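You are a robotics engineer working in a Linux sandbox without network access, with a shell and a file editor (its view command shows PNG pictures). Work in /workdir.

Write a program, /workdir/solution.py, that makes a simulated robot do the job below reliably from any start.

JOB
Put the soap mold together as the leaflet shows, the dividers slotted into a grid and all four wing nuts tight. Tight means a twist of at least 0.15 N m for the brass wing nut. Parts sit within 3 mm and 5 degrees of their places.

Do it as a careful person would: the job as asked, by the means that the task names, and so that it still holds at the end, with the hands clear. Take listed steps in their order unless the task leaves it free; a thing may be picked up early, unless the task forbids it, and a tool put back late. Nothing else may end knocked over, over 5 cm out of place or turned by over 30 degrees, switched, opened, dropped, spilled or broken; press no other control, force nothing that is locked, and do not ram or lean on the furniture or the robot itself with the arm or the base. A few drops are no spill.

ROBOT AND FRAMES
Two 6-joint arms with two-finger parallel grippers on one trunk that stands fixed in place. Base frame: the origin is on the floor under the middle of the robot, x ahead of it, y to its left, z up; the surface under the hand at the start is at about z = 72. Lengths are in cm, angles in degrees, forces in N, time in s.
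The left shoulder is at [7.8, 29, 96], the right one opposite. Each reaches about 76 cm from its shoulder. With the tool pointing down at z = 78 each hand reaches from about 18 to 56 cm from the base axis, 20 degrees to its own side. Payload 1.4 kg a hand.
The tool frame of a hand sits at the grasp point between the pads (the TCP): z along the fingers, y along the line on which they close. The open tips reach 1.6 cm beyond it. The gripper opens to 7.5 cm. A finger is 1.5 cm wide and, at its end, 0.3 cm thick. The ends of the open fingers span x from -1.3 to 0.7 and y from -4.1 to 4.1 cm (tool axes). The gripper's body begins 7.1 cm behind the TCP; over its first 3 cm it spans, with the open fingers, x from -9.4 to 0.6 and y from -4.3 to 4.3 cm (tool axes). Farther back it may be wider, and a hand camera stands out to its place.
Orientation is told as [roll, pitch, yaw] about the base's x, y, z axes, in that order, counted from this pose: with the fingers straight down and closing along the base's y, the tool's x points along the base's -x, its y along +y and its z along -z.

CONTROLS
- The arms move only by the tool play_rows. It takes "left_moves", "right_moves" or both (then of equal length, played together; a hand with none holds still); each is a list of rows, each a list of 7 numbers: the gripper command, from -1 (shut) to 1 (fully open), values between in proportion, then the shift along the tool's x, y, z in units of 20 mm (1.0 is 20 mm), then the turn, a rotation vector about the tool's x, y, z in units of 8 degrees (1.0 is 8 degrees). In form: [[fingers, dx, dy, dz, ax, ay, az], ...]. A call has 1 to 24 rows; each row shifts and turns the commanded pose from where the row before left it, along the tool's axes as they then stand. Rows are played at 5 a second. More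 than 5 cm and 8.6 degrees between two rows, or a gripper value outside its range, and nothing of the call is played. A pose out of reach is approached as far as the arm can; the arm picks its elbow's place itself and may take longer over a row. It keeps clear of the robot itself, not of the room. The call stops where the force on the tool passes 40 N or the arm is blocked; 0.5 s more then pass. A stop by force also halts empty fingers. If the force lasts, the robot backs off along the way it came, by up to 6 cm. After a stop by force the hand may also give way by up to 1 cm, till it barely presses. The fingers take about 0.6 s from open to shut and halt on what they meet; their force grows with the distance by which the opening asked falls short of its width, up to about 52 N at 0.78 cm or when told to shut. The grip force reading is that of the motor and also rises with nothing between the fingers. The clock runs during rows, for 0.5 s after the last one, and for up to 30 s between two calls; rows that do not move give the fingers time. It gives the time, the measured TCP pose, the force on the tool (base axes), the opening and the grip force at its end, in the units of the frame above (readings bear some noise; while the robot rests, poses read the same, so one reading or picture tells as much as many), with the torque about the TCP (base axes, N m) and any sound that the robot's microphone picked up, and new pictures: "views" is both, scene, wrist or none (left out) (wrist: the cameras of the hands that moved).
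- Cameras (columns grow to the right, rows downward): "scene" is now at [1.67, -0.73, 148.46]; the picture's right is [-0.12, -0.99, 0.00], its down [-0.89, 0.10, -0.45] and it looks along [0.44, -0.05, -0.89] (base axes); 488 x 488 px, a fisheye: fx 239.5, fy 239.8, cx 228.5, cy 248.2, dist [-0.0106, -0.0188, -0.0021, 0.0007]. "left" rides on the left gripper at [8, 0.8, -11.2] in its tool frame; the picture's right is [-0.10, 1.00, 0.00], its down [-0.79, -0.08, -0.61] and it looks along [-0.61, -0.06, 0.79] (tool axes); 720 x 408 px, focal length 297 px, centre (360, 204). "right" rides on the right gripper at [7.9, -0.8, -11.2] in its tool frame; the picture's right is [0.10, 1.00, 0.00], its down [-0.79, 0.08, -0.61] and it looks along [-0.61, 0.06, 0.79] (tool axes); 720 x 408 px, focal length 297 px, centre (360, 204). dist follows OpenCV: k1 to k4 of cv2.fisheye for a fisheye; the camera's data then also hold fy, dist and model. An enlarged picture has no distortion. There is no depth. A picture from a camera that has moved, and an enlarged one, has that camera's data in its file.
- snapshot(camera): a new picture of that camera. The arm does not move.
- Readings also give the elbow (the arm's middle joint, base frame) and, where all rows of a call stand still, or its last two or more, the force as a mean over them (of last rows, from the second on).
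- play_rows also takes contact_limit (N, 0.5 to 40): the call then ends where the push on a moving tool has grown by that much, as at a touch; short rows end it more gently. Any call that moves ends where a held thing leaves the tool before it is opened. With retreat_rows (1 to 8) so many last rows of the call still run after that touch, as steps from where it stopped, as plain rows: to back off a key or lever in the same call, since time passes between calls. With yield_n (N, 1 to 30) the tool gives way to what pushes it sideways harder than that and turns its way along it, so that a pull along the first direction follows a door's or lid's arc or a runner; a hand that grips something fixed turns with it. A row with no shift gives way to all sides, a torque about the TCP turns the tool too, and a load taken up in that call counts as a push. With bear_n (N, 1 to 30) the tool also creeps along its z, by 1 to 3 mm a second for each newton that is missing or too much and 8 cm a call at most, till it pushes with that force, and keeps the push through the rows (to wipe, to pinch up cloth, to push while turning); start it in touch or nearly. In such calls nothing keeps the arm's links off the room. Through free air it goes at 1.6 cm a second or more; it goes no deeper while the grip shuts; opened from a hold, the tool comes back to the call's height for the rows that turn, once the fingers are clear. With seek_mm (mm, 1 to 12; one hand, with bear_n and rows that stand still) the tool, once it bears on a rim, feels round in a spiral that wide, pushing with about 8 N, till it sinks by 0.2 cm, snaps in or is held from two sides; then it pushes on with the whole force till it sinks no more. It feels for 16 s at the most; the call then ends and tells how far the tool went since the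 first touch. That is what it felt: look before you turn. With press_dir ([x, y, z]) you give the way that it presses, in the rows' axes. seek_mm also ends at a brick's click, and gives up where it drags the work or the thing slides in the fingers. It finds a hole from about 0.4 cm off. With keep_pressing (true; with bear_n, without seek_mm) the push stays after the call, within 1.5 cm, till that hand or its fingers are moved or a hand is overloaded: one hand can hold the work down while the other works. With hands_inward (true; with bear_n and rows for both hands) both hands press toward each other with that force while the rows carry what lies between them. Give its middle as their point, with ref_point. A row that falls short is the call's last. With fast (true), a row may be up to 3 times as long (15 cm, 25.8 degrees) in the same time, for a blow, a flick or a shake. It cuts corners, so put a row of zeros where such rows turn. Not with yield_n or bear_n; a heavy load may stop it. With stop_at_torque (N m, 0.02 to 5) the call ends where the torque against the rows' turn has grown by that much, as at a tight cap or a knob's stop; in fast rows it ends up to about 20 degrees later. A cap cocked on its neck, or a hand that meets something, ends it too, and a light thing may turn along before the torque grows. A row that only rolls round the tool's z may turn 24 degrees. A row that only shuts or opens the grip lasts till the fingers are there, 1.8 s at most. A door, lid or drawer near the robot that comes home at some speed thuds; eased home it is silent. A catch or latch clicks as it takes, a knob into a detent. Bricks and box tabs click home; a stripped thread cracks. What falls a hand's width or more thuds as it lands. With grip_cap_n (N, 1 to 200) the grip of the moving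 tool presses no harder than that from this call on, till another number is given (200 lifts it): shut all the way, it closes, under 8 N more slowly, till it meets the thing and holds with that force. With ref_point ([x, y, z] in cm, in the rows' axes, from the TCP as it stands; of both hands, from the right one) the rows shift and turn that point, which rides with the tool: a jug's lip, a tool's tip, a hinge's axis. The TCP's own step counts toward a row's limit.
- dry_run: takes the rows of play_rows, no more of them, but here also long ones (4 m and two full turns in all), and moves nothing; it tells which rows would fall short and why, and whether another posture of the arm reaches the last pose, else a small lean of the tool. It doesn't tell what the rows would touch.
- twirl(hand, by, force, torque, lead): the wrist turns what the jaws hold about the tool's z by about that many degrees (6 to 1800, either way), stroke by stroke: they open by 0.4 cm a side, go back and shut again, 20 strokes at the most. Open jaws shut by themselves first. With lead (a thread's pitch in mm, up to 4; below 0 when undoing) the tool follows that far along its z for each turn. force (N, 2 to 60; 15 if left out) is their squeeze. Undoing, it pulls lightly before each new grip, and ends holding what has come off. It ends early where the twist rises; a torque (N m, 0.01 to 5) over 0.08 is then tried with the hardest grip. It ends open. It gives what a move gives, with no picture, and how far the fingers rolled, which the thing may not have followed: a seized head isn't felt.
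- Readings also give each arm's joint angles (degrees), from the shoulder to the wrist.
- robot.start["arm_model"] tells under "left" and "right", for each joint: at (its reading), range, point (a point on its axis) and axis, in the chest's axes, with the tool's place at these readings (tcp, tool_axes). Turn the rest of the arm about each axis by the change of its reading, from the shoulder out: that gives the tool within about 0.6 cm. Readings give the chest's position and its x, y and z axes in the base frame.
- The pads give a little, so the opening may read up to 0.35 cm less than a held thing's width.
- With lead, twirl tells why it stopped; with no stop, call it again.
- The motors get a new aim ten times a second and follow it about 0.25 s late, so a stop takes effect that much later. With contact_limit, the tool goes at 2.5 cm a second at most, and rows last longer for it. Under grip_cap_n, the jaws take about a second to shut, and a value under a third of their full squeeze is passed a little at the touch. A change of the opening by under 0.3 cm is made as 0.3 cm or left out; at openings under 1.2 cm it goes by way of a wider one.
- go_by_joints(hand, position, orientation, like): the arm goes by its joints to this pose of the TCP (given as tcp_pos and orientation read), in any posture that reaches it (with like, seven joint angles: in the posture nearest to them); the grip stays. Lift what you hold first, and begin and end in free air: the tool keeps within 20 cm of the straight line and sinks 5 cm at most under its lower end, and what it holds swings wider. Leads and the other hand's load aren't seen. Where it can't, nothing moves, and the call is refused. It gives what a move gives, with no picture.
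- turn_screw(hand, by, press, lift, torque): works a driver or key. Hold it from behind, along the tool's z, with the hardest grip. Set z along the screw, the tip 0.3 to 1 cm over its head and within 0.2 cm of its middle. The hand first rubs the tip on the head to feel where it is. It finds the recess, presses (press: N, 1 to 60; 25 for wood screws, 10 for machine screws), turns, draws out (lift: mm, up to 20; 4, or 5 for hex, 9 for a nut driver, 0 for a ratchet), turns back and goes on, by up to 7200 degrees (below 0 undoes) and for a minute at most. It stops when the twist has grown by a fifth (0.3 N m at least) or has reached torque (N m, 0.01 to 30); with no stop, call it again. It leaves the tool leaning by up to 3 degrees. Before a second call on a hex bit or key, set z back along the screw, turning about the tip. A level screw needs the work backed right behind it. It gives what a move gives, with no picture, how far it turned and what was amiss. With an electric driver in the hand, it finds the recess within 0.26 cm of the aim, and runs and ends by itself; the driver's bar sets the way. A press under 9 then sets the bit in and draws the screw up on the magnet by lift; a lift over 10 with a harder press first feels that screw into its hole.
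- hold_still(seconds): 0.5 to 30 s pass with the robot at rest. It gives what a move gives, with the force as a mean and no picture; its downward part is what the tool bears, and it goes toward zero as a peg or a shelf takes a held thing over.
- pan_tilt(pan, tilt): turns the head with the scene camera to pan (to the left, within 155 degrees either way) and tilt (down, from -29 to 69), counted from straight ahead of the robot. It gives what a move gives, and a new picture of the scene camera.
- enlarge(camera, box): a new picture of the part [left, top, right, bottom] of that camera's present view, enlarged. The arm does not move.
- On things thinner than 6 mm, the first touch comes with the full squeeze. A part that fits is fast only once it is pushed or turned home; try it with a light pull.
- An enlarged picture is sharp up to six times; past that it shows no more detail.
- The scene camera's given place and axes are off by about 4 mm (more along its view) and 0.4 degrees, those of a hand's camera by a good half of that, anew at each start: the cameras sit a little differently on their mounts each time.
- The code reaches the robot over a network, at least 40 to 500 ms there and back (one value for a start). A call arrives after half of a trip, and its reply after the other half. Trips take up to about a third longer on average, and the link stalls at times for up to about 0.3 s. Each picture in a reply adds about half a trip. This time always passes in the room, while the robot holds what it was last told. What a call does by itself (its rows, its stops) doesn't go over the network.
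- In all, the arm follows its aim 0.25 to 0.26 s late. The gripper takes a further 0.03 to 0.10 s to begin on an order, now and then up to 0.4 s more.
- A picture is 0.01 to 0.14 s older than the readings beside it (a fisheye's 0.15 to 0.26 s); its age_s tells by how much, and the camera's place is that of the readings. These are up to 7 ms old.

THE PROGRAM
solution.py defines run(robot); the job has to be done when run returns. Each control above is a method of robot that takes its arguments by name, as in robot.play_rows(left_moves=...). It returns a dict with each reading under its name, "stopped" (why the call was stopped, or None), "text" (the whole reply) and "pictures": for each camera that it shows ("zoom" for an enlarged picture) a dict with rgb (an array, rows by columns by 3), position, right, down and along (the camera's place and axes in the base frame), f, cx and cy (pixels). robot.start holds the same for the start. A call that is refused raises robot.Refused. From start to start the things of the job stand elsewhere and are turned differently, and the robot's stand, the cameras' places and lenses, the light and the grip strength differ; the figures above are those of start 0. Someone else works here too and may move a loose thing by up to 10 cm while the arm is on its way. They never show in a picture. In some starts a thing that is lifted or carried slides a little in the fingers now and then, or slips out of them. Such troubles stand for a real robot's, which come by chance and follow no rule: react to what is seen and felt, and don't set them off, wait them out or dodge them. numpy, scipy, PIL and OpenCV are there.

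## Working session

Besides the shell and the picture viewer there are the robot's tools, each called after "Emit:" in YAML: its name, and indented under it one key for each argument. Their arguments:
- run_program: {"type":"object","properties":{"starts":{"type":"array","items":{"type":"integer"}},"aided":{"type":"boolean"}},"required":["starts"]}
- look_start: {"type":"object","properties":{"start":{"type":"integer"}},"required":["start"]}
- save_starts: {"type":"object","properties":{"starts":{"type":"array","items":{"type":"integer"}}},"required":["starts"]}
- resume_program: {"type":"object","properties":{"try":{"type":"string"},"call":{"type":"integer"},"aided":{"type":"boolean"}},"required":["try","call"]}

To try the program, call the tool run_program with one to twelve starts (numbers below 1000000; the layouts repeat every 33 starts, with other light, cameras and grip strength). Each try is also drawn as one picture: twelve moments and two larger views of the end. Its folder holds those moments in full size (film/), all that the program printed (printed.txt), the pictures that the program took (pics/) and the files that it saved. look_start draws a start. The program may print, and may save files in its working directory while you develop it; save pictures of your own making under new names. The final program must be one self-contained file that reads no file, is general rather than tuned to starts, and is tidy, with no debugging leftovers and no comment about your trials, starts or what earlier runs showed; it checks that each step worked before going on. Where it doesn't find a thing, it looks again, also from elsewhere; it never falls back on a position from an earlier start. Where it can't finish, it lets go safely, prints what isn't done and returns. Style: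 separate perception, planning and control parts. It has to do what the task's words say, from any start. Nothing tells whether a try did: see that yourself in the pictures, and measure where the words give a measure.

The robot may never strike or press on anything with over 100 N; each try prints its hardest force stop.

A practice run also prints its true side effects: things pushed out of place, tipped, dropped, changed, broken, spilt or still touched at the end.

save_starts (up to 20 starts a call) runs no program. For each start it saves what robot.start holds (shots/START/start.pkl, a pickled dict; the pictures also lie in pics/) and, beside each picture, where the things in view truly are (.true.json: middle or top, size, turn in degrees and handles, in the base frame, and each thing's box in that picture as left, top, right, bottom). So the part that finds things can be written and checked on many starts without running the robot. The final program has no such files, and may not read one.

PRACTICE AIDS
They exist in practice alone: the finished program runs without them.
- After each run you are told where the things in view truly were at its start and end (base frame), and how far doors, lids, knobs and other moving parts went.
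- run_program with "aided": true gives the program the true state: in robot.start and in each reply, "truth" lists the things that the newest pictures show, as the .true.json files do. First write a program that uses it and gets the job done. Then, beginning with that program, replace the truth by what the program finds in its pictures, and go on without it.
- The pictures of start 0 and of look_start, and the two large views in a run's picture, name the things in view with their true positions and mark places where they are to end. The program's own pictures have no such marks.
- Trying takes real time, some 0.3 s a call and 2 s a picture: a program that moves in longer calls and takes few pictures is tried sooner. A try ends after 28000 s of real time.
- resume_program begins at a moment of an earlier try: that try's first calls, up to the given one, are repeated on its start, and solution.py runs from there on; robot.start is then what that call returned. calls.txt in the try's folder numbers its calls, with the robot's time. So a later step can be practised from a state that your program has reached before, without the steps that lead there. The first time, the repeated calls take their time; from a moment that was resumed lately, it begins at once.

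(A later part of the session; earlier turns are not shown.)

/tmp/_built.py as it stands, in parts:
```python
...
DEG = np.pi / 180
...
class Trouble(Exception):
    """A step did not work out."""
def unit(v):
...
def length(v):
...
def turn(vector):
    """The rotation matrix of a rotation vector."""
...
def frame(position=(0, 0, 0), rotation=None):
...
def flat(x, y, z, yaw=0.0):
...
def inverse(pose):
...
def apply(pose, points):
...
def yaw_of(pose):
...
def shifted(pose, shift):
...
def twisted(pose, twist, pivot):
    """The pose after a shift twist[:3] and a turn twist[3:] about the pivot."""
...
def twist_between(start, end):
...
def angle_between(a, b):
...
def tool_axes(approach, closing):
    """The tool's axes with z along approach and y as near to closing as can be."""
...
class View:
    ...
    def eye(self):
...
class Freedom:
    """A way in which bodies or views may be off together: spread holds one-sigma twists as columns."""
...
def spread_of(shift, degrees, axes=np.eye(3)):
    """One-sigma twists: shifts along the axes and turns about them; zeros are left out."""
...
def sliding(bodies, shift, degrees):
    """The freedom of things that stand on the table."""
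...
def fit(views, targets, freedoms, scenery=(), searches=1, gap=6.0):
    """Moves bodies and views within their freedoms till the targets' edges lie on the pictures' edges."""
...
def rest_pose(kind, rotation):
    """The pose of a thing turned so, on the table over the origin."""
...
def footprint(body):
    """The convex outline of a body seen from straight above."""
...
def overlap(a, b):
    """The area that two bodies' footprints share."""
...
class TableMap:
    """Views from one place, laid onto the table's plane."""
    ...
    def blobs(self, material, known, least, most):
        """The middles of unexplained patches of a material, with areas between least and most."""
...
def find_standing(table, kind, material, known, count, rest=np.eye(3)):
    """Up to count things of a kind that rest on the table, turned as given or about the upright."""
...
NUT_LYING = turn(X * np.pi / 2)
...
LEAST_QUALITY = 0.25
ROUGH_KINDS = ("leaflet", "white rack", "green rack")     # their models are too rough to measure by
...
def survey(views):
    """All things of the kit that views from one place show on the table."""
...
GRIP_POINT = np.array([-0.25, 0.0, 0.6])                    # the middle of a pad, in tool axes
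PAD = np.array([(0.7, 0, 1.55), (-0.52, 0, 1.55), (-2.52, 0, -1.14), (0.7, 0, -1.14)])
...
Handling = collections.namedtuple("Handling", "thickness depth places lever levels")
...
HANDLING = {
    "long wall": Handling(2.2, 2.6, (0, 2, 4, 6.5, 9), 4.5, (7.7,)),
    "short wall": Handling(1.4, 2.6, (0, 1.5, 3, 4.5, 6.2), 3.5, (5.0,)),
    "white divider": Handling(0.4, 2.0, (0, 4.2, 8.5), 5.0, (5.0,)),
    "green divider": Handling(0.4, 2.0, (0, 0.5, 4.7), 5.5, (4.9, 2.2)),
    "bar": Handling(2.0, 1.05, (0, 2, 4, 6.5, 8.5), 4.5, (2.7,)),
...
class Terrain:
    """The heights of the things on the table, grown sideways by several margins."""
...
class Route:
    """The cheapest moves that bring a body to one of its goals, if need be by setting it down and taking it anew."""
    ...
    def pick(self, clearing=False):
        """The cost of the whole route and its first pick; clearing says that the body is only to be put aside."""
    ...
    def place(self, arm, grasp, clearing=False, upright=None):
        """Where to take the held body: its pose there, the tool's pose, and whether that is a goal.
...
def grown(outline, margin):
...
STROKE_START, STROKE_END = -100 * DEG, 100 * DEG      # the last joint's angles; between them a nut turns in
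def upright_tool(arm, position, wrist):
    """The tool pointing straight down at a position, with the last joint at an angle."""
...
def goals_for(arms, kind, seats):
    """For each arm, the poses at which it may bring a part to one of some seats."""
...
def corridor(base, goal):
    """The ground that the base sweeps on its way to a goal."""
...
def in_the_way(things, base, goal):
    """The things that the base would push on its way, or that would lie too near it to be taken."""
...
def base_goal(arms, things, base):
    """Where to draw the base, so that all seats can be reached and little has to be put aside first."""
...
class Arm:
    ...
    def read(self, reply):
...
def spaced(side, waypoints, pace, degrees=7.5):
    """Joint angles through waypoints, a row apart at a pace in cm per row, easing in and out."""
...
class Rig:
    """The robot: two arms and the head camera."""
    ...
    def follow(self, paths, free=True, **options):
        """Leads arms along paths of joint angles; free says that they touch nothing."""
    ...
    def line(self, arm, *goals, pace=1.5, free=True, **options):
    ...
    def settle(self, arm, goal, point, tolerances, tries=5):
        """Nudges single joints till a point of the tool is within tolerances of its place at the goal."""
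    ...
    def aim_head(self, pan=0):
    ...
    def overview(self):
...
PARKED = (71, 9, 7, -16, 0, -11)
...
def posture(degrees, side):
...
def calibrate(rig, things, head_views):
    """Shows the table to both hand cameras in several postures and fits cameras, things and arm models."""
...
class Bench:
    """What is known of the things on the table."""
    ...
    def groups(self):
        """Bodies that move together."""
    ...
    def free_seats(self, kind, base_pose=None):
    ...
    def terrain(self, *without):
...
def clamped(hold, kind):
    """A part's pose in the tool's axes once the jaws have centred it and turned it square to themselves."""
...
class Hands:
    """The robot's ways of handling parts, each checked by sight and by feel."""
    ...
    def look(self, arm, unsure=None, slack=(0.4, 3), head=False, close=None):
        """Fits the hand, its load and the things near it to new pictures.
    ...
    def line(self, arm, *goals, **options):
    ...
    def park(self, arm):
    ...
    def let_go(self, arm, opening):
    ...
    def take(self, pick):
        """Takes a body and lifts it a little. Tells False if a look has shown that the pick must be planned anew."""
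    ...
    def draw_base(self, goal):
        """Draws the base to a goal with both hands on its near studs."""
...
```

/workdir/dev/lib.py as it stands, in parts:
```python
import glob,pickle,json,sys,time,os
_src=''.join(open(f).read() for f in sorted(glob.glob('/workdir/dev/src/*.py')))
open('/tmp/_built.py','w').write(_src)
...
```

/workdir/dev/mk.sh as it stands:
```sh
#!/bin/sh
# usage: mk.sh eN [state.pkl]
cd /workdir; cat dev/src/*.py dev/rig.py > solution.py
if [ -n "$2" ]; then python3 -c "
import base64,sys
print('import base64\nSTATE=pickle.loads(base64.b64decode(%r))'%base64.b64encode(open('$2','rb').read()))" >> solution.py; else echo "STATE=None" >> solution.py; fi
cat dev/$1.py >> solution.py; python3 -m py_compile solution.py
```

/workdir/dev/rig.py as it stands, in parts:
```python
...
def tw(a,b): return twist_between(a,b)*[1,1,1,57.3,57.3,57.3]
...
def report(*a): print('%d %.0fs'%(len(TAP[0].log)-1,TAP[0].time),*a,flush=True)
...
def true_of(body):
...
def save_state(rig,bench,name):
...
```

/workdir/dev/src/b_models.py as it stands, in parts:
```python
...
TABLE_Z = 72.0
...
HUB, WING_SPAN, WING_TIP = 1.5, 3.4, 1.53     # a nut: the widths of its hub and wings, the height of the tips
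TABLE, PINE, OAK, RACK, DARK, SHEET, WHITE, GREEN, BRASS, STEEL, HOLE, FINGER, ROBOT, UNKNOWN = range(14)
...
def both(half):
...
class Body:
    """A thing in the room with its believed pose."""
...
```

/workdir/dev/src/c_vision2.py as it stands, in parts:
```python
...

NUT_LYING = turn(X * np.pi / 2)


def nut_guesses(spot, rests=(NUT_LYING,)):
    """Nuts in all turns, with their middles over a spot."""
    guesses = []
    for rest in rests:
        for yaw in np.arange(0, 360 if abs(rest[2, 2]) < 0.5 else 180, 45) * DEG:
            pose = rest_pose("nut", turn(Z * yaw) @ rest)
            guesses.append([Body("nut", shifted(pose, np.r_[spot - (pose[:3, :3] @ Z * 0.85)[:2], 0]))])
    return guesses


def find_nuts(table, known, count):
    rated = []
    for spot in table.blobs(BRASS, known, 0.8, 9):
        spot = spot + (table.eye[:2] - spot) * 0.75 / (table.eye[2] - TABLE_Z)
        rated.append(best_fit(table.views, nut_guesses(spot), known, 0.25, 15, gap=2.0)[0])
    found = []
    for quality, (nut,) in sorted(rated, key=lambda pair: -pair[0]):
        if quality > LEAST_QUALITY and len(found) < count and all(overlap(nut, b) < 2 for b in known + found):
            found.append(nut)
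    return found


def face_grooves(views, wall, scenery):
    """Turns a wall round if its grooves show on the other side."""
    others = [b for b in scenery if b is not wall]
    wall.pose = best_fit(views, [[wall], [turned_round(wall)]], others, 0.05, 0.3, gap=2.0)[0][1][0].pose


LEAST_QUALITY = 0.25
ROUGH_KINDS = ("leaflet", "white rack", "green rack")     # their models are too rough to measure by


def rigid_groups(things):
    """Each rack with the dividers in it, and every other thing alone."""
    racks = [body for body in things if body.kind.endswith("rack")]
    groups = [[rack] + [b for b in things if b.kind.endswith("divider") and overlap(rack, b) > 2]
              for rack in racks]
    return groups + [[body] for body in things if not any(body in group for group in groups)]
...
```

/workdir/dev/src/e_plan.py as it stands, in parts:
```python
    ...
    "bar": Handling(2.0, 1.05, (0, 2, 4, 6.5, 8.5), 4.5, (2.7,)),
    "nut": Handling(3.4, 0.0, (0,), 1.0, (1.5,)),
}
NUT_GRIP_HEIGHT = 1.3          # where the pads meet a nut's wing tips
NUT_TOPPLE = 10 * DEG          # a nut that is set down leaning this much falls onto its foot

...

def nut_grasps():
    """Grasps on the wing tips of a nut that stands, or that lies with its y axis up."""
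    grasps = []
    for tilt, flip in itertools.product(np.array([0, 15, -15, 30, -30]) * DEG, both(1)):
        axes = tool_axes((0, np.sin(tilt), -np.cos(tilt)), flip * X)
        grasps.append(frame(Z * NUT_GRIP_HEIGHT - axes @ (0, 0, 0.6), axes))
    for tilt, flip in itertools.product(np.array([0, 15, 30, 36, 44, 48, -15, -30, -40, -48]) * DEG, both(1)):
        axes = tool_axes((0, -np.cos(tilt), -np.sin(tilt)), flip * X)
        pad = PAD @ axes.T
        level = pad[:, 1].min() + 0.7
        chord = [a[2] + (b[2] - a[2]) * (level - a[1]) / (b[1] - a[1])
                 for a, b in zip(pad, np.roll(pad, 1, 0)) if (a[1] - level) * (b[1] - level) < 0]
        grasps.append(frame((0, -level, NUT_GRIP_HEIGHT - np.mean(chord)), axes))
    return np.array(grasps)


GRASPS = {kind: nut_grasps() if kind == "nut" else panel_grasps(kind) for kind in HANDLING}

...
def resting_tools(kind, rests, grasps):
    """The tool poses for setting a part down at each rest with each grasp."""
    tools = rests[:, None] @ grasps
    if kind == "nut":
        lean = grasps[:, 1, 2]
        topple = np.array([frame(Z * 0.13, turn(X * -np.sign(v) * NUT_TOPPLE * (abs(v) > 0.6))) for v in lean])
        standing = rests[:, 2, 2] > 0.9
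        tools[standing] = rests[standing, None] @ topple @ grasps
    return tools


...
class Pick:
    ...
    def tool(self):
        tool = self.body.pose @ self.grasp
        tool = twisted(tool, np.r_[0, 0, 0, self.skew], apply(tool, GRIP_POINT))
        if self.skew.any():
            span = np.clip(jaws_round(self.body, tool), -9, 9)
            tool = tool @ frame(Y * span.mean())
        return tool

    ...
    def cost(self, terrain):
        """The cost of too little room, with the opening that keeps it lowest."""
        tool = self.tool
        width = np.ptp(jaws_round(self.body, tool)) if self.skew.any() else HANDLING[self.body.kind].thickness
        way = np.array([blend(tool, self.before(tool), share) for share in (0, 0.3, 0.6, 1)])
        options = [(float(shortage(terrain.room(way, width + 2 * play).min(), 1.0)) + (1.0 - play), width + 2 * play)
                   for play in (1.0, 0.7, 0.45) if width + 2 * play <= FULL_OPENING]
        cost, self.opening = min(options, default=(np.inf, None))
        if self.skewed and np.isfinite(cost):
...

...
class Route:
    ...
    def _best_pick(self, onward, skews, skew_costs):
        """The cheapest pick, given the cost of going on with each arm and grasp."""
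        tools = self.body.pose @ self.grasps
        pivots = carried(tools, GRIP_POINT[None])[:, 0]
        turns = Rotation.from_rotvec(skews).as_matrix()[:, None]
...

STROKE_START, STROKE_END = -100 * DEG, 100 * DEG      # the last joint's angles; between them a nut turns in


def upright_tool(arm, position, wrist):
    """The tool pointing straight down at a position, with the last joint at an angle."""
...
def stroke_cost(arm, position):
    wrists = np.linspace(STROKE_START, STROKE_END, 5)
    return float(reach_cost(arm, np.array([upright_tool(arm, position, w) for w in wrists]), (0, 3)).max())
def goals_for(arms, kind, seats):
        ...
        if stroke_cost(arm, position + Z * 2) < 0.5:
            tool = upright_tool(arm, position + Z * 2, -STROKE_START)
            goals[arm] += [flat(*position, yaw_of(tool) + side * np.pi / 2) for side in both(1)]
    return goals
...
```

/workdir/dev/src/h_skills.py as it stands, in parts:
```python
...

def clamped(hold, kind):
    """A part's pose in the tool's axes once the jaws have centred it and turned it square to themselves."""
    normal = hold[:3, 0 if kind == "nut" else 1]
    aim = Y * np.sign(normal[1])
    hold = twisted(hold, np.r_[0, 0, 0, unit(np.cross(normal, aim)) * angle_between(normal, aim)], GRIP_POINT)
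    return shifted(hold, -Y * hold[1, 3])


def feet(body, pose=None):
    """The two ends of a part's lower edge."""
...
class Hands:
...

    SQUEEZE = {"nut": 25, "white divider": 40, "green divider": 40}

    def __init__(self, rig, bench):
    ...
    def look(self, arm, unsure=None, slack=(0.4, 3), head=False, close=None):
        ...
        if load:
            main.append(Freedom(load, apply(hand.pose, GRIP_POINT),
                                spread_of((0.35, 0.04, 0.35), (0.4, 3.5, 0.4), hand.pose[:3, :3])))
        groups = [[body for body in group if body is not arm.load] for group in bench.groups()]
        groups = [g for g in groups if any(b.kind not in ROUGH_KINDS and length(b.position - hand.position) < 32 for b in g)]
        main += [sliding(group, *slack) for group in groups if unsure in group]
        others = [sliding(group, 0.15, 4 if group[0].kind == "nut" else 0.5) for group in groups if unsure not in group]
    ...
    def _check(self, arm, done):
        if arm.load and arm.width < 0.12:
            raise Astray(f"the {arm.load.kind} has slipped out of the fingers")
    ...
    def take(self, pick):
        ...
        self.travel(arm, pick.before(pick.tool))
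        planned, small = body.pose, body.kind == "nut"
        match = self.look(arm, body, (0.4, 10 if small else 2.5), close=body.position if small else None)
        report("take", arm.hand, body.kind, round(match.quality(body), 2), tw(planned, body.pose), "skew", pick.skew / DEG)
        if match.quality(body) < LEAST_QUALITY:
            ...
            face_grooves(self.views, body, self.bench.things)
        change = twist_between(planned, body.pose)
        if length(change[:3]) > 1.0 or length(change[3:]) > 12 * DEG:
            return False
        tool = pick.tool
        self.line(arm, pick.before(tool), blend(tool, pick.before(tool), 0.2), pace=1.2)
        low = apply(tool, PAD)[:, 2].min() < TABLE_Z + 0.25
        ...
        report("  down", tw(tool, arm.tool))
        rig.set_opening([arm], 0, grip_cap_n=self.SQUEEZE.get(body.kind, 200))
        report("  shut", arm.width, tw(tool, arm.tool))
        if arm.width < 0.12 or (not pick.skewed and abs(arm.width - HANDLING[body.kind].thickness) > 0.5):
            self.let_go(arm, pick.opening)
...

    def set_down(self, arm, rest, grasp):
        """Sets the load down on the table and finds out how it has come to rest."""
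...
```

View /tmp/m.png

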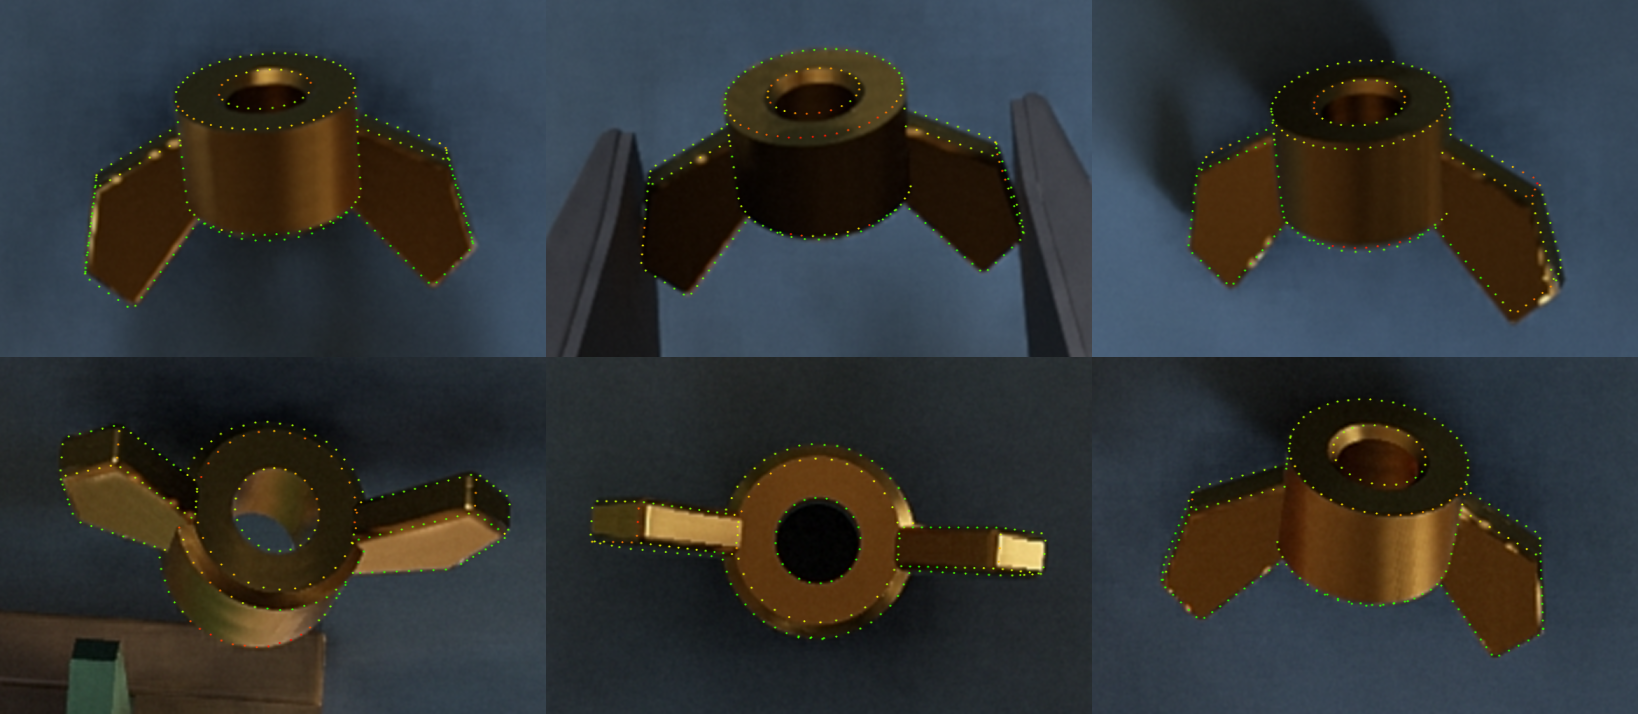

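```bash
cd /workdir; cat > dev/ed.py <<'E'
def sub(f,a,b):
    f='/workdir/dev/src/'+{'a':'a_geometry','b':'b_models','c':'c_vision','c2':'c_vision2','d':'d_arm','e':'e_plan','f':'f_control','g':'g_calib','h':'h_skills','i':'i_job'}[f]+'.py' if len(f)<3 else f
    s=open(f).read(); assert s.count(a)==1,(f,a,s.count(a)); open(f,'w').write(s.replace(a,b))
def between(f,a,z,b):
    """replace from the start of a up to (not including) z"""
    f='/workdir/dev/src/'+{'a':'a_geometry','b':'b_models','c':'c_vision','c2':'c_vision2','d':'d_arm','e':'e_plan','f':'f_control','g':'g_calib','h':'h_skills','i':'i_job'}[f]+'.py' if len(f)<3 else f
    s=open(f).read(); assert s.count(a)==1,(f,a,s.count(a)); i=s.index(a); j=s.index(z,i+1) if z else len(s); open(f,'w').write(s[:i]+b+s[j:])
E
python3 - <<'E'
import sys;sys.path.insert(0,'dev')
from ed import *
between('c2','NUT_LYING = turn','def face_grooves','''NUT_LYING = turn(X * np.pi / 2)


def lies(body):
    """Whether a body is a nut on its side."""
    return body.kind == "nut" and abs(body.pose[2, 2]) < 0.5


def level_pose(body):
    """A body's pose; for a nut on its side, with its wings rolled level."""
    if not lies(body):
        return body.pose
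    return frame(body.position, turn(Z * np.arctan2(body.pose[0, 2], -body.pose[1, 2])) @ NUT_LYING)


def resting_freedoms(group, shift, degrees):
    """How things on the table may be off; a nut on its side may also have rolled."""
    first = group[0]
    rolling = [Freedom(group, first.position, spread_of(0, (0, 0, 12), first.pose[:3, :3]))] if lies(first) else []
    return [sliding(group, shift, degrees)] + rolling


def identify_nut(views, spot, scenery, shift):
    """The nut that fits best with its middle near a spot, lying or standing, and the fit's quality."""
    rated = []
    for rest, span in ((NUT_LYING, 360), (np.eye(3), 180)):
        for yaw in np.arange(0, span, 36) * DEG:
            pose = rest_pose("nut", turn(Z * yaw) @ rest)
            nut = Body("nut", shifted(pose, np.r_[spot - 0.85 * pose[:2, 2], 0]))
            rated.append((fit(views, [nut], resting_freedoms([nut], shift, 14), scenery, gap=2.0).quality(), nut))
    return max(rated, key=lambda pair: pair[0])


def find_nuts(table, known, count):
    rated = []
    for spot in table.blobs(BRASS, known, 0.8, 9):
        spot = spot + (table.eye[:2] - spot) * 0.75 / (table.eye[2] - TABLE_Z)
        rated.append(identify_nut(table.views, spot, known, 0.25))
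    found = []
    for quality, nut in sorted(rated, key=lambda pair: -pair[0]):
        if quality > LEAST_QUALITY and len(found) < count and all(overlap(nut, b) < 2 for b in known + found):
            found.append(nut)
    return found


''')
sub('e','''    "nut": Handling(3.4, 0.0, (0,), 1.0, (1.5,)),
}
NUT_GRIP_HEIGHT = 1.3          # where the pads meet a nut's wing tips
NUT_TOPPLE = 10 * DEG ''','''    "nut": Handling(WING_SPAN, 0.0, (0,), 1.0, (1.5,)),
}
NUT_TOPPLE = 16 * DEG ''')
between('e','def nut_grasps','GRASPS = {','''def pad_point(axes, up, rise):
    """The middle of a pad at some rise over its lowest corner, from the TCP, for tool axes and an up direction."""
    pad = PAD @ axes.T
    over = pad @ up - (pad @ up).min() - rise
    return np.mean([a + (b - a) * u / (u - v) for a, b, u, v in zip(pad, np.roll(pad, 1, 0), over, np.roll(over, 1))
                    if u * v < 0], 0)


def nut_grasps():
    """Grasps on the hub of a nut that stands, and on the wing tips of one that lies with its y axis up."""
    grasps = []
    for tilt, flip in itertools.product(np.array([0, 15, -15, 30, -30]) * DEG, both(1)):
        axes = tool_axes((np.sin(tilt), 0, -np.cos(tilt)), flip * Y)
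        grasps.append(frame(Z * 0.55 - pad_point(axes, Z, 0.35), axes))
    for tilt, flip in itertools.product(np.array([0, 15, 28, 35, 42, 47, -15, -30, -40, -47]) * DEG, both(1)):
        axes = tool_axes((0, -np.cos(tilt), -np.sin(tilt)), flip * X)
        grasps.append(frame(Z * (WING_TIP - 0.05) - pad_point(axes, Y, 0.7), axes))
    return np.array(grasps)


def by_hub(kind, grasp):
    return kind == "nut" and abs(grasp[1, 1]) > 0.7


def grip_width(kind, grasp):
    return HUB if by_hub(kind, grasp) else HANDLING[kind].thickness


''')
sub('e','frame(Z * 0.13, turn(X * -np.sign(v) * NUT_TOPPLE * (abs(v) > 0.6))) for v in lean])','''frame(Z * HUB / 2 * np.sin(abs(a)), turn(X * a))
                           for a in -np.sign(lean) * NUT_TOPPLE * (np.abs(lean) > 0.5)])''')
sub('e','''        tool = self.body.pose @ self.grasp
        tool = twisted''','''        tool = level_pose(self.body) @ self.grasp
        tool = twisted''')
sub('e','else HANDLING[self.body.kind].thickness\n        way','else grip_width(self.body.kind, self.grasp)\n        way')
sub('e','tools = self.body.pose @ self.grasps\n','tools = level_pose(self.body) @ self.grasps\n')
between('e','STROKE_START, STROKE_END = -100','def upright_tool','''STROKE = 100 * DEG          # a stroke takes the last joint from this angle to its opposite


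''')
sub('e','np.linspace(STROKE_START, STROKE_END, 5)','np.linspace(STROKE, -STROKE, 5)')
sub('e','''            tool = upright_tool(arm, position + Z * 2, -STROKE_START)
            goals[arm] += [flat(*position, yaw_of(tool) + side * np.pi / 2) for side in both(1)]''','''            yaw = yaw_of(upright_tool(arm, position + Z * 2, STROKE))
            goals[arm] += [flat(*position, yaw), flat(*position, yaw + np.pi)]''')

between('h','def clamped','def feet','''def clamped(hold, kind):
    """A part's pose in the tool's axes once the jaws have centred it and turned it square to themselves."""
    normal = hold[:3, 0 if kind == "nut" and not by_hub(kind, hold) else 1]
    aim = Y * np.sign(normal[1])
    hold = twisted(hold, np.r_[0, 0, 0, unit(np.cross(normal, aim)) * angle_between(normal, aim)], GRIP_POINT)
    return shifted(hold, -Y * hold[1, 3])


''')
sub('h','''            main.append(Freedom(load, apply(hand.pose, GRIP_POINT),
                                spread_of((0.35, 0.04, 0.35), (0.4, 3.5, 0.4), hand.pose[:3, :3])))''','''            play = (3, 4, 5) if arm.load.kind == "nut" else (0.4, 3.5, 0.4)
            main.append(Freedom(load, apply(hand.pose, GRIP_POINT),
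                                spread_of((0.35, 0.04, 0.35), play, hand.pose[:3, :3])))''')
sub('h','main += [sliding(group, *slack) for group in groups if unsure in group]','main += [freedom for group in groups if unsure in group for freedom in resting_freedoms(group, *slack)]')
sub('h','''        if arm.load and arm.width < 0.12:''','''        if arm.load and (arm.width < 0.12 or "left the tool" in (self.rig.reply["stopped"] or "")):''')
sub('h','''    SQUEEZE = {"nut": 25, "white divider": 40, "green divider": 40}
''','')
sub('h','''        change = twist_between(planned, body.pose)
        if length(change[:3]) > 1.0 or length(change[3:]) > 12 * DEG:
            return False
        tool = pick.tool
''','''        change = twist_between(planned, level_pose(body))
        if length(change[:3]) > 1.0 or length(change[3:]) > 12 * DEG:
            return False
        tool = pick.tool
        if lies(body) and abs(body.pose[2, 0]) > 0.13 and not pick.skewed:
            self.level_wings(arm, body, tool[:3, :3])
            return False
''')
sub('h','planned, small = body.pose, body.kind == "nut"\n        match = self.look(arm, body, (0.4, 10 if small else 2.5), close=body.position if small else None)\n        report("take"','planned, small = level_pose(body), body.kind == "nut"\n        match = self.look(arm, body, (0.4, 10 if small else 2.5), close=body.position if small else None)\n        report("take"')
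sub('h','grip_cap_n=self.SQUEEZE.get(body.kind, 200))','grip_cap_n=6 if lies(body) else 200)')
sub('h','abs(arm.width - HANDLING[body.kind].thickness) > 0.5)','abs(arm.width - grip_width(body.kind, pick.grasp)) > 0.5)')
sub('h','''    def set_down(self, arm, rest, grasp):''','''    def level_wings(self, arm, nut, axes):
        """Presses on both wings of a nut that has rolled onto one of them."""
        level = shifted(level_pose(nut), level_pose(nut)[:3, 0] * 0.4 * nut.pose[2, 0])
        tool = frame(apply(level, (0, 0.3, 0.95)) - pad_point(axes, Z, 0.15), axes)
        arm.opening = 2.2
        self.line(arm, shifted(tool, Z * 1.5), shifted(tool, Z * 0.9), pace=0.8)
        self.rig.settle(arm, shifted(tool, Z * 0.9), arm.tool[:3, 3], [0.12, 0.12, 0.3] + [1.5 * DEG] * 3, 3)
        self.line(arm, shifted(tool, -Z * 0.3), pace=0.2, free=False)
        self.line(arm, shifted(tool, Z * 1.2), pace=0.3, free=False)
        nut.pose = level

    def set_down(self, arm, rest, grasp):''')
E
cat > dev/e13.py <<'E'
def resurvey(hands):
    rig,bench=hands.rig,hands.bench
    for a in rig.arms:
        if a.load: hands.let_go(a,4)
        hands.park(a)
    V=rig.overview();T=[b for b in bench.things if b.kind not in ROUGH_KINDS]
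    m=fit(V,T,[sliding(g,.15,.5) for g in bench.groups()],bench.things,searches=0,gap=3)
    lost=[b for b in T if m.quality(b)<.2 and b not in bench.fitted];report('lost',[(b.kind,round(m.quality(b),2)) for b in lost])
    known=[b for b in bench.things if b not in lost];table=TableMap(V)
    for b in lost:
        f=find_nuts(table,known,1) if b.kind=='nut' else find_standing(table,b.kind,DARK if b.kind=='bar' else PINE,known,1)
        if f: b.pose=f[0].pose;known.append(b);report('found',b.kind,b.position)
def bring(hands,body,route,clearing=False):
    for n in range(7):
        try:
            r=route();cost,p=r.pick(clearing)
            if p is None: raise Trouble('no pick')
            if not hands.take(p): continue
            a=p.arm
            if not(p.skewed and body.kind=='nut'):
                m=hands.look(a,close=body.position if body.kind=='nut' else None);report('  held',round(m.quality(body),2),a.width,tw(p.grasp,inverse(a.hold)),short(true_of(body)))
            pose,tool,fin=r.place(a,inverse(a.hold),clearing)
            if fin: return a,pose
            hands.set_down(a,pose,inverse(a.hold));report('  true',short(true_of(body)))
            if clearing: return
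        except Astray as e:
            report('ASTRAY',e);resurvey(hands)
    raise Trouble('bring')
def short(t): return t and (t['centre'],t['yaw'],t.get('tilt'),t.get('foot_top_z'))
def prep(robot):
    rig=Rig(robot)
    rig.follow({a:spaced(a.side,[a.joints,posture(PARKED,a.side)],3.5) for a in rig.arms})
    rig.aim_head();V=rig.overview();things=survey(V)
    calibrate(rig,things,V)
    bench=Bench(things);hands=Hands(rig,bench);base=bench.base;arms=rig.arms
    save_state(rig,bench,'calibrated')
    goal=base_goal(arms,things,base);future=Body('base',goal)
    for _ in range(7):
        block=in_the_way(things,base,goal)
        if not block: break
        b=block[0]
        bring(hands,b,lambda:Route(arms,b,goals_for(arms,b.kind,bench.free_seats(b.kind,goal)),bench.terrain(b),Terrain([future]+[t for t in things[1:] if t not in block]),[grown(corridor(base,goal),2),grown(footprint(future),4.5)]),True)
    save_state(rig,bench,'cleared')
    hands.draw_base(goal)
    save_state(rig,bench,'drawn')
    return hands
def go(robot):
    MAX_CALLS[0]=220;MAX_WALL[0]=600
    prep(robot)
E
sh dev/mk.sh e13
```

```text
(no output)
```

Emit:
run_program:
  starts: [0,3,11]
  aided: true

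```text
start 0: the program crashed; ended at 244 s after 112 calls; force stops 0; side effects: none; picture: runs/018_start0/film.png
truly, at the start (base frame, cm): long mold wall middle [49.6, 15.8, 74.5], turned 1.0 degrees; short mold wall middle [59.3, -30.0, 74.5], turned -83.0 degrees; dark clamp bar middle [38.5, -48.8, 72.6], turned -29.0 degrees; long mold wall middle [59.3, 23.2, 74.5], turned -4.0 degrees; short mold wall middle [68.0, -28.6, 74.5], turned -96.0 degrees; dark clamp bar middle [56.3, 46.7, 72.6], turned 139.0 degrees; long white divider middle [49.4, 33.7, 75.0], turned 2.0 degrees; long white divider middle [49.5, 29.5, 75.0], turned 2.0 degrees; short green divider middle [45.6, -20.9, 75.0], turned 5.0 degrees; short green divider middle [46.0, -25.1, 75.0], turned 5.0 degrees; short green divider middle [46.4, -29.3, 75.0], turned 5.0 degrees; short green divider middle [46.8, -33.5, 75.0], turned 5.0 degrees; brass wing nut middle [40.3, -7.5, 72.7], turned 163.0 degrees; brass wing nut middle [35.6, -20.3, 72.7], turned -95.0 degrees; brass wing nut middle [36.9, 5.0, 72.7], turned 28.0 degrees; brass wing nut middle [39.4, -38.6, 72.7], turned 1.0 degrees
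truly, at the end (base frame, cm): long mold wall middle [49.6, 15.8, 74.5], turned 1.0 degrees; short mold wall middle [59.3, -30.0, 74.5], turned -83.0 degrees; dark clamp bar middle [38.5, -48.8, 72.6], turned -29.0 degrees; long mold wall middle [59.3, 23.2, 74.5], turned -4.0 degrees; short mold wall middle [68.0, -28.6, 74.5], turned -96.0 degrees; dark clamp bar middle [56.3, 46.7, 72.6], turned 139.0 degrees; long white divider middle [49.4, 33.7, 75.0], turned 2.0 degrees; long white divider middle [49.5, 29.5, 75.0], turned 2.0 degrees; short green divider middle [45.6, -20.9, 75.0], turned 5.0 degrees; short green divider middle [46.0, -25.1, 75.0], turned 5.0 degrees; short green divider middle [46.4, -29.3, 75.0], turned 5.0 degrees; short green divider middle [46.8, -33.5, 75.0], turned 5.0 degrees; brass wing nut middle [30.2, 20.8, 72.7], turned 179.0 degrees; brass wing nut middle [22.9, 14.6, 73.0], turned -71.0 degrees; brass wing nut middle [17.9, 13.7, 73.0], turned -100.0 degrees; brass wing nut middle [39.4, -38.6, 72.7], turned 1.0 degrees
   lies 0.48 [ 0.39  0.22 -0.12 -0.   19.8  -1.75]
51 122s   true ([30.2, 20.8, 72.7], 179.0, 90, [71.5, 74.0])
54 129s take left nut 0.41 [-0.28 -0.05 -0.01  0.08  1.52  1.67] skew [0. 0. 0.]
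57 134s   down [ 0.08 -0.23  0.07 -0.32 -0.22  0.06]
58 136s   shut 3.24 [ 0.13 -0.3   0.08 -0.54 -0.32  0.08]
61 137s   held 0.26 3.24 [-0.09  0.02  0.13  3.91 -5.15 -1.49] ([35.5, -20.4, 73.8], -93.0, 89, [72.5, 75.1])
65 150s ASTRAY the nut has slipped out of the fingers
70 156s lost [('nut', 0.06)]
73 164s take left nut 0.14 [-0.01  0.01  0.    0.   -0.    1.65] skew [0. 0. 0.]
73 164s ASTRAY the nut is not where it was
77 169s lost [('nut', 0.07)]
80 178s take left nut 0.01 [ 0.16 -0.14  0.    0.   -0.    2.21] skew [0. 0. 0.]
80 178s ASTRAY the nut is not where it was
84 184s lost [('nut', 0.07), ('nut', 0.0)]
84 184s found nut [23.27 14.93 72.01]
87 193s take left nut 0.01 [ 0.23  0.01  0.   -0.    0.   -3.3 ] skew [0. 0. 0.]
87 193s ASTRAY the nut is not where it was
91 199s lost [('nut', 0.0)]
94 208s take left nut 0.01 [ 0.24 -0.08  0.    0.   -0.    1.72] skew [0. 0. 0.]
94 208s ASTRAY the nut is not where it was
98 214s lost [('nut', 0.0)]
101 222s take left nut 0.02 [ 0.27 -0.01  0.   -0.   -0.    0.86] skew [0. 0. 0.]
101 222s ASTRAY the nut is not where it was
105 229s lost [('nut', 0.0)]
108 237s take left nut 0.01 [ 0.18  0.04  0.    0.    0.   -1.42] skew [0. 0. 0.]
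108 237s ASTRAY the nut is not where it was
112 243s lost [('nut', 0.0)]
wall 224 s, cpu 46 s, 113 calls
Traceback (most recent call last):
  File "solution.py", line 2221, in run
    try: go(t)
         ~~^^^
  File "solution.py", line 2273, in go
    prep(robot)
    ~~~~^^^^^^^
  File "solution.py", line 2266, in prep
    bring(hands,b,lambda:Route(arms,b,goals_for(arms,b.kind,bench.free_seats(b.kind,goal)),bench.terrain(b),Terrain([future]+[t for t in things[1:] if t not in block]),[grown(corridor(base,goal),2),grown(footprint(future),4.5)]),True)
    ~~~~~^^^^^^^^^^^^^^^^^^^^^^^^^^^^^^^^^^^^^^^^^^^^^^^^^^^^^^^^^^^^^^^^^^^^^^^^^^^^^^^^^^^^^^^^^^^^^^^^^^^^^^^^^^^^^^^^^^^^^^^^^^^^^^^^^^^^^^^^^^^^^^^^^^^^^^^^^^^^^^^^^^^^^^^^^^^^^^^^^^^^^^^^^^^^^^^^^^^^^^^^^^^^^^^^^^^^^^^^^^^^^^^^^
  File "solution.py", line 2252, in bring
    raise Trouble('bring')
<run_path>.Trouble: bring

start 3: the program crashed; ended at 238 s after 115 calls; force stops 0; side effects: none; picture: runs/018_start3/film.png
truly, at the start (base frame, cm): long mold wall middle [57.0, 18.9, 74.5], turned -2.0 degrees; short mold wall middle [36.7, 1.9, 74.5], turned 102.0 degrees; dark clamp bar middle [56.9, -49.1, 72.6], turned -5.0 degrees; long mold wall middle [47.3, 24.4, 74.5], turned 3.0 degrees; short mold wall middle [61.6, -32.1, 74.5], turned 83.0 degrees; dark clamp bar middle [39.0, 43.7, 72.6], turned 129.0 degrees; long white divider middle [59.4, 37.1, 75.0], turned 7.0 degrees; long white divider middle [59.9, 33.0, 75.0], turned 7.0 degrees; short green divider middle [47.3, -22.6, 75.0], turned -9.0 degrees; short green divider middle [46.7, -26.7, 75.0], turned -9.0 degrees; short green divider middle [46.0, -30.9, 75.0], turned -9.0 degrees; short green divider middle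 [45.3, -35.0, 75.0], turned -9.0 degrees; brass wing nut middle [34.1, -10.3, 72.7], turned -91.0 degrees; brass wing nut middle [29.1, -14.4, 72.7], turned -142.0 degrees; brass wing nut middle [31.2, 3.2, 72.7], turned -98.0 degrees; brass wing nut middle [53.4, -42.5, 72.7], turned -15.0 degrees
truly, at the end (base frame, cm): long mold wall middle [57.0, 18.9, 74.5], turned -2.0 degrees; short mold wall middle [23.4, 25.4, 74.5], turned 59.0 degrees; dark clamp bar middle [56.9, -49.1, 72.6], turned -5.0 degrees; long mold wall middle [47.3, 24.4, 74.5], turned 3.0 degrees; short mold wall middle [61.6, -32.1, 74.5], turned 83.0 degrees; dark clamp bar middle [39.0, 43.7, 72.6], turned 129.0 degrees; long white divider middle [59.4, 37.1, 75.0], turned 7.0 degrees; long white divider middle [59.9, 33.0, 75.0], turned 7.0 degrees; short green divider middle [47.3, -22.6, 75.0], turned -9.0 degrees; short green divider middle [46.7, -26.7, 75.0], turned -9.0 degrees; short green divider middle [46.0, -30.9, 75.0], turned -9.0 degrees; short green divider middle [45.3, -35.0, 75.0], turned -9.0 degrees; brass wing nut middle [34.1, -10.3, 72.7], turned -91.0 degrees; brass wing nut middle [29.1, -14.4, 72.7], turned -142.0 degrees; brass wing nut middle [30.7, 3.2, 72.6], turned -97.0 degrees; brass wing nut middle [53.4, -42.5, 72.7], turned -15.0 degrees
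0, 0, [72.0, 77.0])
30 85s take left nut 0.49 [-0.16  0.    0.    0.73  0.05  3.33] skew [0. 0. 0.]
35 92s   down [ -0.67   7.68   5.96  22.42   6.97 -25.29]
36 97s   shut 0.0 [ -0.75   7.76   5.87  22.72   7.11 -24.94]
38 100s ASTRAY the fingers did not close on the nut
42 104s lost []
46 114s take left nut 0.44 [-0.06 -0.16 -0.    2.22 -0.14  1.78] skew [0. 0. 0.]
51 120s   down [1.63 2.98 3.33 3.32 2.35 2.38]
52 124s   shut 0.0 [1.62 3.02 3.25 3.6  2.03 2.63]
54 127s ASTRAY the fingers did not close on the nut
58 132s lost []
62 142s take left nut 0.45 [-0.07 -0.18 -0.    2.42 -0.12  0.51] skew [0. 0. 0.]
67 148s   down [1.61 2.88 2.73 2.09 1.97 3.56]
68 152s   shut 0.05 [1.57 2.85 2.63 2.14 1.8  3.56]
70 155s ASTRAY the fingers did not close on the nut
74 160s lost []
78 169s take left nut 0.48 [-0.06 -0.29  0.01  1.49 -0.06 -0.91] skew [0. 0. 0.]
83 177s   down [ 0.94  0.22  0.99 -1.28 -0.86  1.76]
84 180s   shut 1.05 [ 1.15 -0.05  1.12 -1.57 -1.54  1.85]
86 182s ASTRAY the fingers did not close on the nut
91 190s lost []
95 199s take left nut 0.24 [-0.11  0.03 -0.    2.63 -0.16  4.39] skew [0. 0. 0.]
95 199s ASTRAY the nut is not where it was
99 206s lost []
103 215s take left nut 0.23 [-0.06 -0.01 -0.    1.85 -0.32  3.5 ] skew [0. 0. 0.]
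103 215s ASTRAY the nut is not where it was
107 221s lost []
111 230s take left nut 0.25 [-0.04 -0.04 -0.    1.75 -0.24  3.63] skew [0. 0. 0.]
111 230s ASTRAY the nut is not where it was
115 237s lost []
wall 214 s, cpu 48 s, 116 calls
Traceback (most recent call last):
  File "solution.py", line 2221, in run
    try: go(t)
         ~~^^^
  File "solution.py", line 2273, in go
    prep(robot)
    ~~~~^^^^^^^
  File "solution.py", line 2266, in prep
    bring(hands,b,lambda:Route(arms,b,goals_for(arms,b.kind,bench.free_seats(b.kind,goal)),bench.terrain(b),Terrain([future]+[t for t in things[1:] if t not in block]),[grown(corridor(base,goal),2),grown(footprint(future),4.5)]),True)
    ~~~~~^^^^^^^^^^^^^^^^^^^^^^^^^^^^^^^^^^^^^^^^^^^^^^^^^^^^^^^^^^^^^^^^^^^^^^^^^^^^^^^^^^^^^^^^^^^^^^^^^^^^^^^^^^^^^^^^^^^^^^^^^^^^^^^^^^^^^^^^^^^^^^^^^^^^^^^^^^^^^^^^^^^^^^^^^^^^^^^^^^^^^^^^^^^^^^^^^^^^^^^^^^^^^^^^^^^^^^^^^^^^^^^^^
  File "solution.py", line 2252, in bring
    raise Trouble('bring')
<run_path>.Trouble: bring

start 11: the program crashed; ended at 86 s after 34 calls; force stops 2, the hardest at 45 N; side effects: none; picture: runs/018_start11/film.png
truly, at the start (base frame, cm): long mold wall middle [52.9, 22.5, 74.5], turned 174.0 degrees; short mold wall middle [65.6, -32.4, 74.5], turned -130.0 degrees; dark clamp bar middle [47.8, -43.3, 72.6], turned -11.0 degrees; long mold wall middle [55.5, 28.9, 74.5], turned -4.0 degrees; short mold wall middle [33.2, -28.0, 74.5], turned -111.0 degrees; dark clamp bar middle [39.0, 49.6, 72.6], turned 35.0 degrees; long white divider middle [52.0, 39.1, 75.0], turned 0.0 degrees; long white divider middle [52.0, 34.9, 75.0], turned 0.0 degrees; short green divider middle [46.5, -19.4, 75.0], turned 2.0 degrees; short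 green divider middle [46.7, -23.6, 75.0], turned 2.0 degrees; short green divider middle [46.8, -27.8, 75.0], turned 2.0 degrees; short green divider middle [46.9, -32.0, 75.0], turned 2.0 degrees; brass wing nut middle [32.7, -9.4, 72.7], turned 80.0 degrees; brass wing nut middle [29.8, 21.9, 72.7], turned 73.0 degrees; brass wing nut middle [24.6, -10.3, 72.7], turned -3.0 degrees; brass wing nut middle [29.1, 5.6, 72.7], turned -150.0 degrees
truly, at the end (base frame, cm): long mold wall middle [52.9, 22.5, 74.5], turned 174.0 degrees; short mold wall middle [65.6, -32.4, 74.5], turned -130.0 degrees; dark clamp bar middle [47.8, -43.3, 72.6], turned -11.0 degrees; long mold wall middle [55.5, 28.9, 74.5], turned -4.0 degrees; short mold wall middle [33.2, -28.0, 74.5], turned -111.0 degrees; dark clamp bar middle [39.0, 49.6, 72.6], turned 35.0 degrees; long white divider middle [52.0, 39.1, 75.0], turned 0.0 degrees; long white divider middle [52.0, 34.9, 75.0], turned 0.0 degrees; short green divider middle [46.5, -19.4, 75.0], turned 2.0 degrees; short green divider middle [46.7, -23.6, 75.0], turned 2.0 degrees; short green divider middle [46.8, -27.8, 75.0], turned 2.0 degrees; short green divider middle [46.9, -32.0, 75.0], turned 2.0 degrees; brass wing nut middle [32.7, -9.4, 72.7], turned 80.0 degrees; brass wing nut middle [29.8, 21.9, 72.7], turned 73.0 degrees; brass wing nut middle [24.6, -10.3, 72.7], turned -3.0 degrees; brass wing nut middle [29.1, 5.6, 72.7], turned -150.0 degrees
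17 57s take right nut 0.34 [-0.09 -0.09 -0.   -2.02  0.87 -0.5 ] skew [0. 0. 0.]
19 60s   down [-0.16 -0.27  0.13 -0.08  0.84 -0.6 ]
20 65s   shut 4.5 [-0.02 -0.15  0.11  0.53  0.6  -1.05]
22 67s ASTRAY the fingers did not close on the nut
26 73s lost []
29 80s take right nut 0.35 [-0.08 -0.04  0.   -1.9   0.97  0.45] skew [0. 0. 0.]
wall 93 s, cpu 26 s, 35 calls
Traceback (most recent call last):
  File "solution.py", line 2221, in run
    try: go(t)
         ~~^^^
  File "solution.py", line 2273, in go
    prep(robot)
    ~~~~^^^^^^^
  File "solution.py", line 2266, in prep
    bring(hands,b,lambda:Route(arms,b,goals_for(arms,b.kind,bench.free_seats(b.kind,goal)),bench.terrain(b),Terrain([future]+[t for t in things[1:] if t not in block]),[grown(corridor(base,goal),2),grown(footprint(future),4.5)]),True)
    ~~~~~^^^^^^^^^^^^^^^^^^^^^^^^^^^^^^^^^^^^^^^^^^^^^^^^^^^^^^^^^^^^^^^^^^^^^^^^^^^^^^^^^^^^^^^^^^^^^^^^^^^^^^^^^^^^^^^^^^^^^^^^^^^^^^^^^^^^^^^^^^^^^^^^^^^^^^^^^^^^^^^^^^^^^^^^^^^^^^^^^^^^^^^^^^^^^^^^^^^^^^^^^^^^^^^^^^^^^^^^^^^^^^^^^
  File "solution.py", line 2242, in bring
    if not hands.take(p): continue
           ~~~~~~~~~~^^^
  File "solution.py", line 2002, in take
    self.line(arm, shifted(tool, -Z * (0.35 if low else 0.05)), pace=0.6, free=not low)
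    ~~~~~~~~~^^^^^^^^^^^^^^^^^^^^^^^^^^^^^^^^^^^^^^^^^^^^^^^^^^^^^^^^^^^^^^^^^^^^^^^^^^
  File "solution.py", line 1939, in line
    self._check(arm, self.rig.line(arm, *goals, **options))
    ~~~~~~~~~~~^^^^^^^^^^^^^^^^^^^^^^^^^^^^^^^^^^^^^^^^^^^^
  File "solution.py", line 1936, in _check
    raise Trouble(f"the {arm.hand} arm was stopped: {self.rig.reply['stopped']}")
<run_path>.Trouble: the right arm was stopped: stopped in row 2 (right hand): the force on the tool passed its limit at 40 N (the readings are from after the stop); the commanded pose is now the measured one
```

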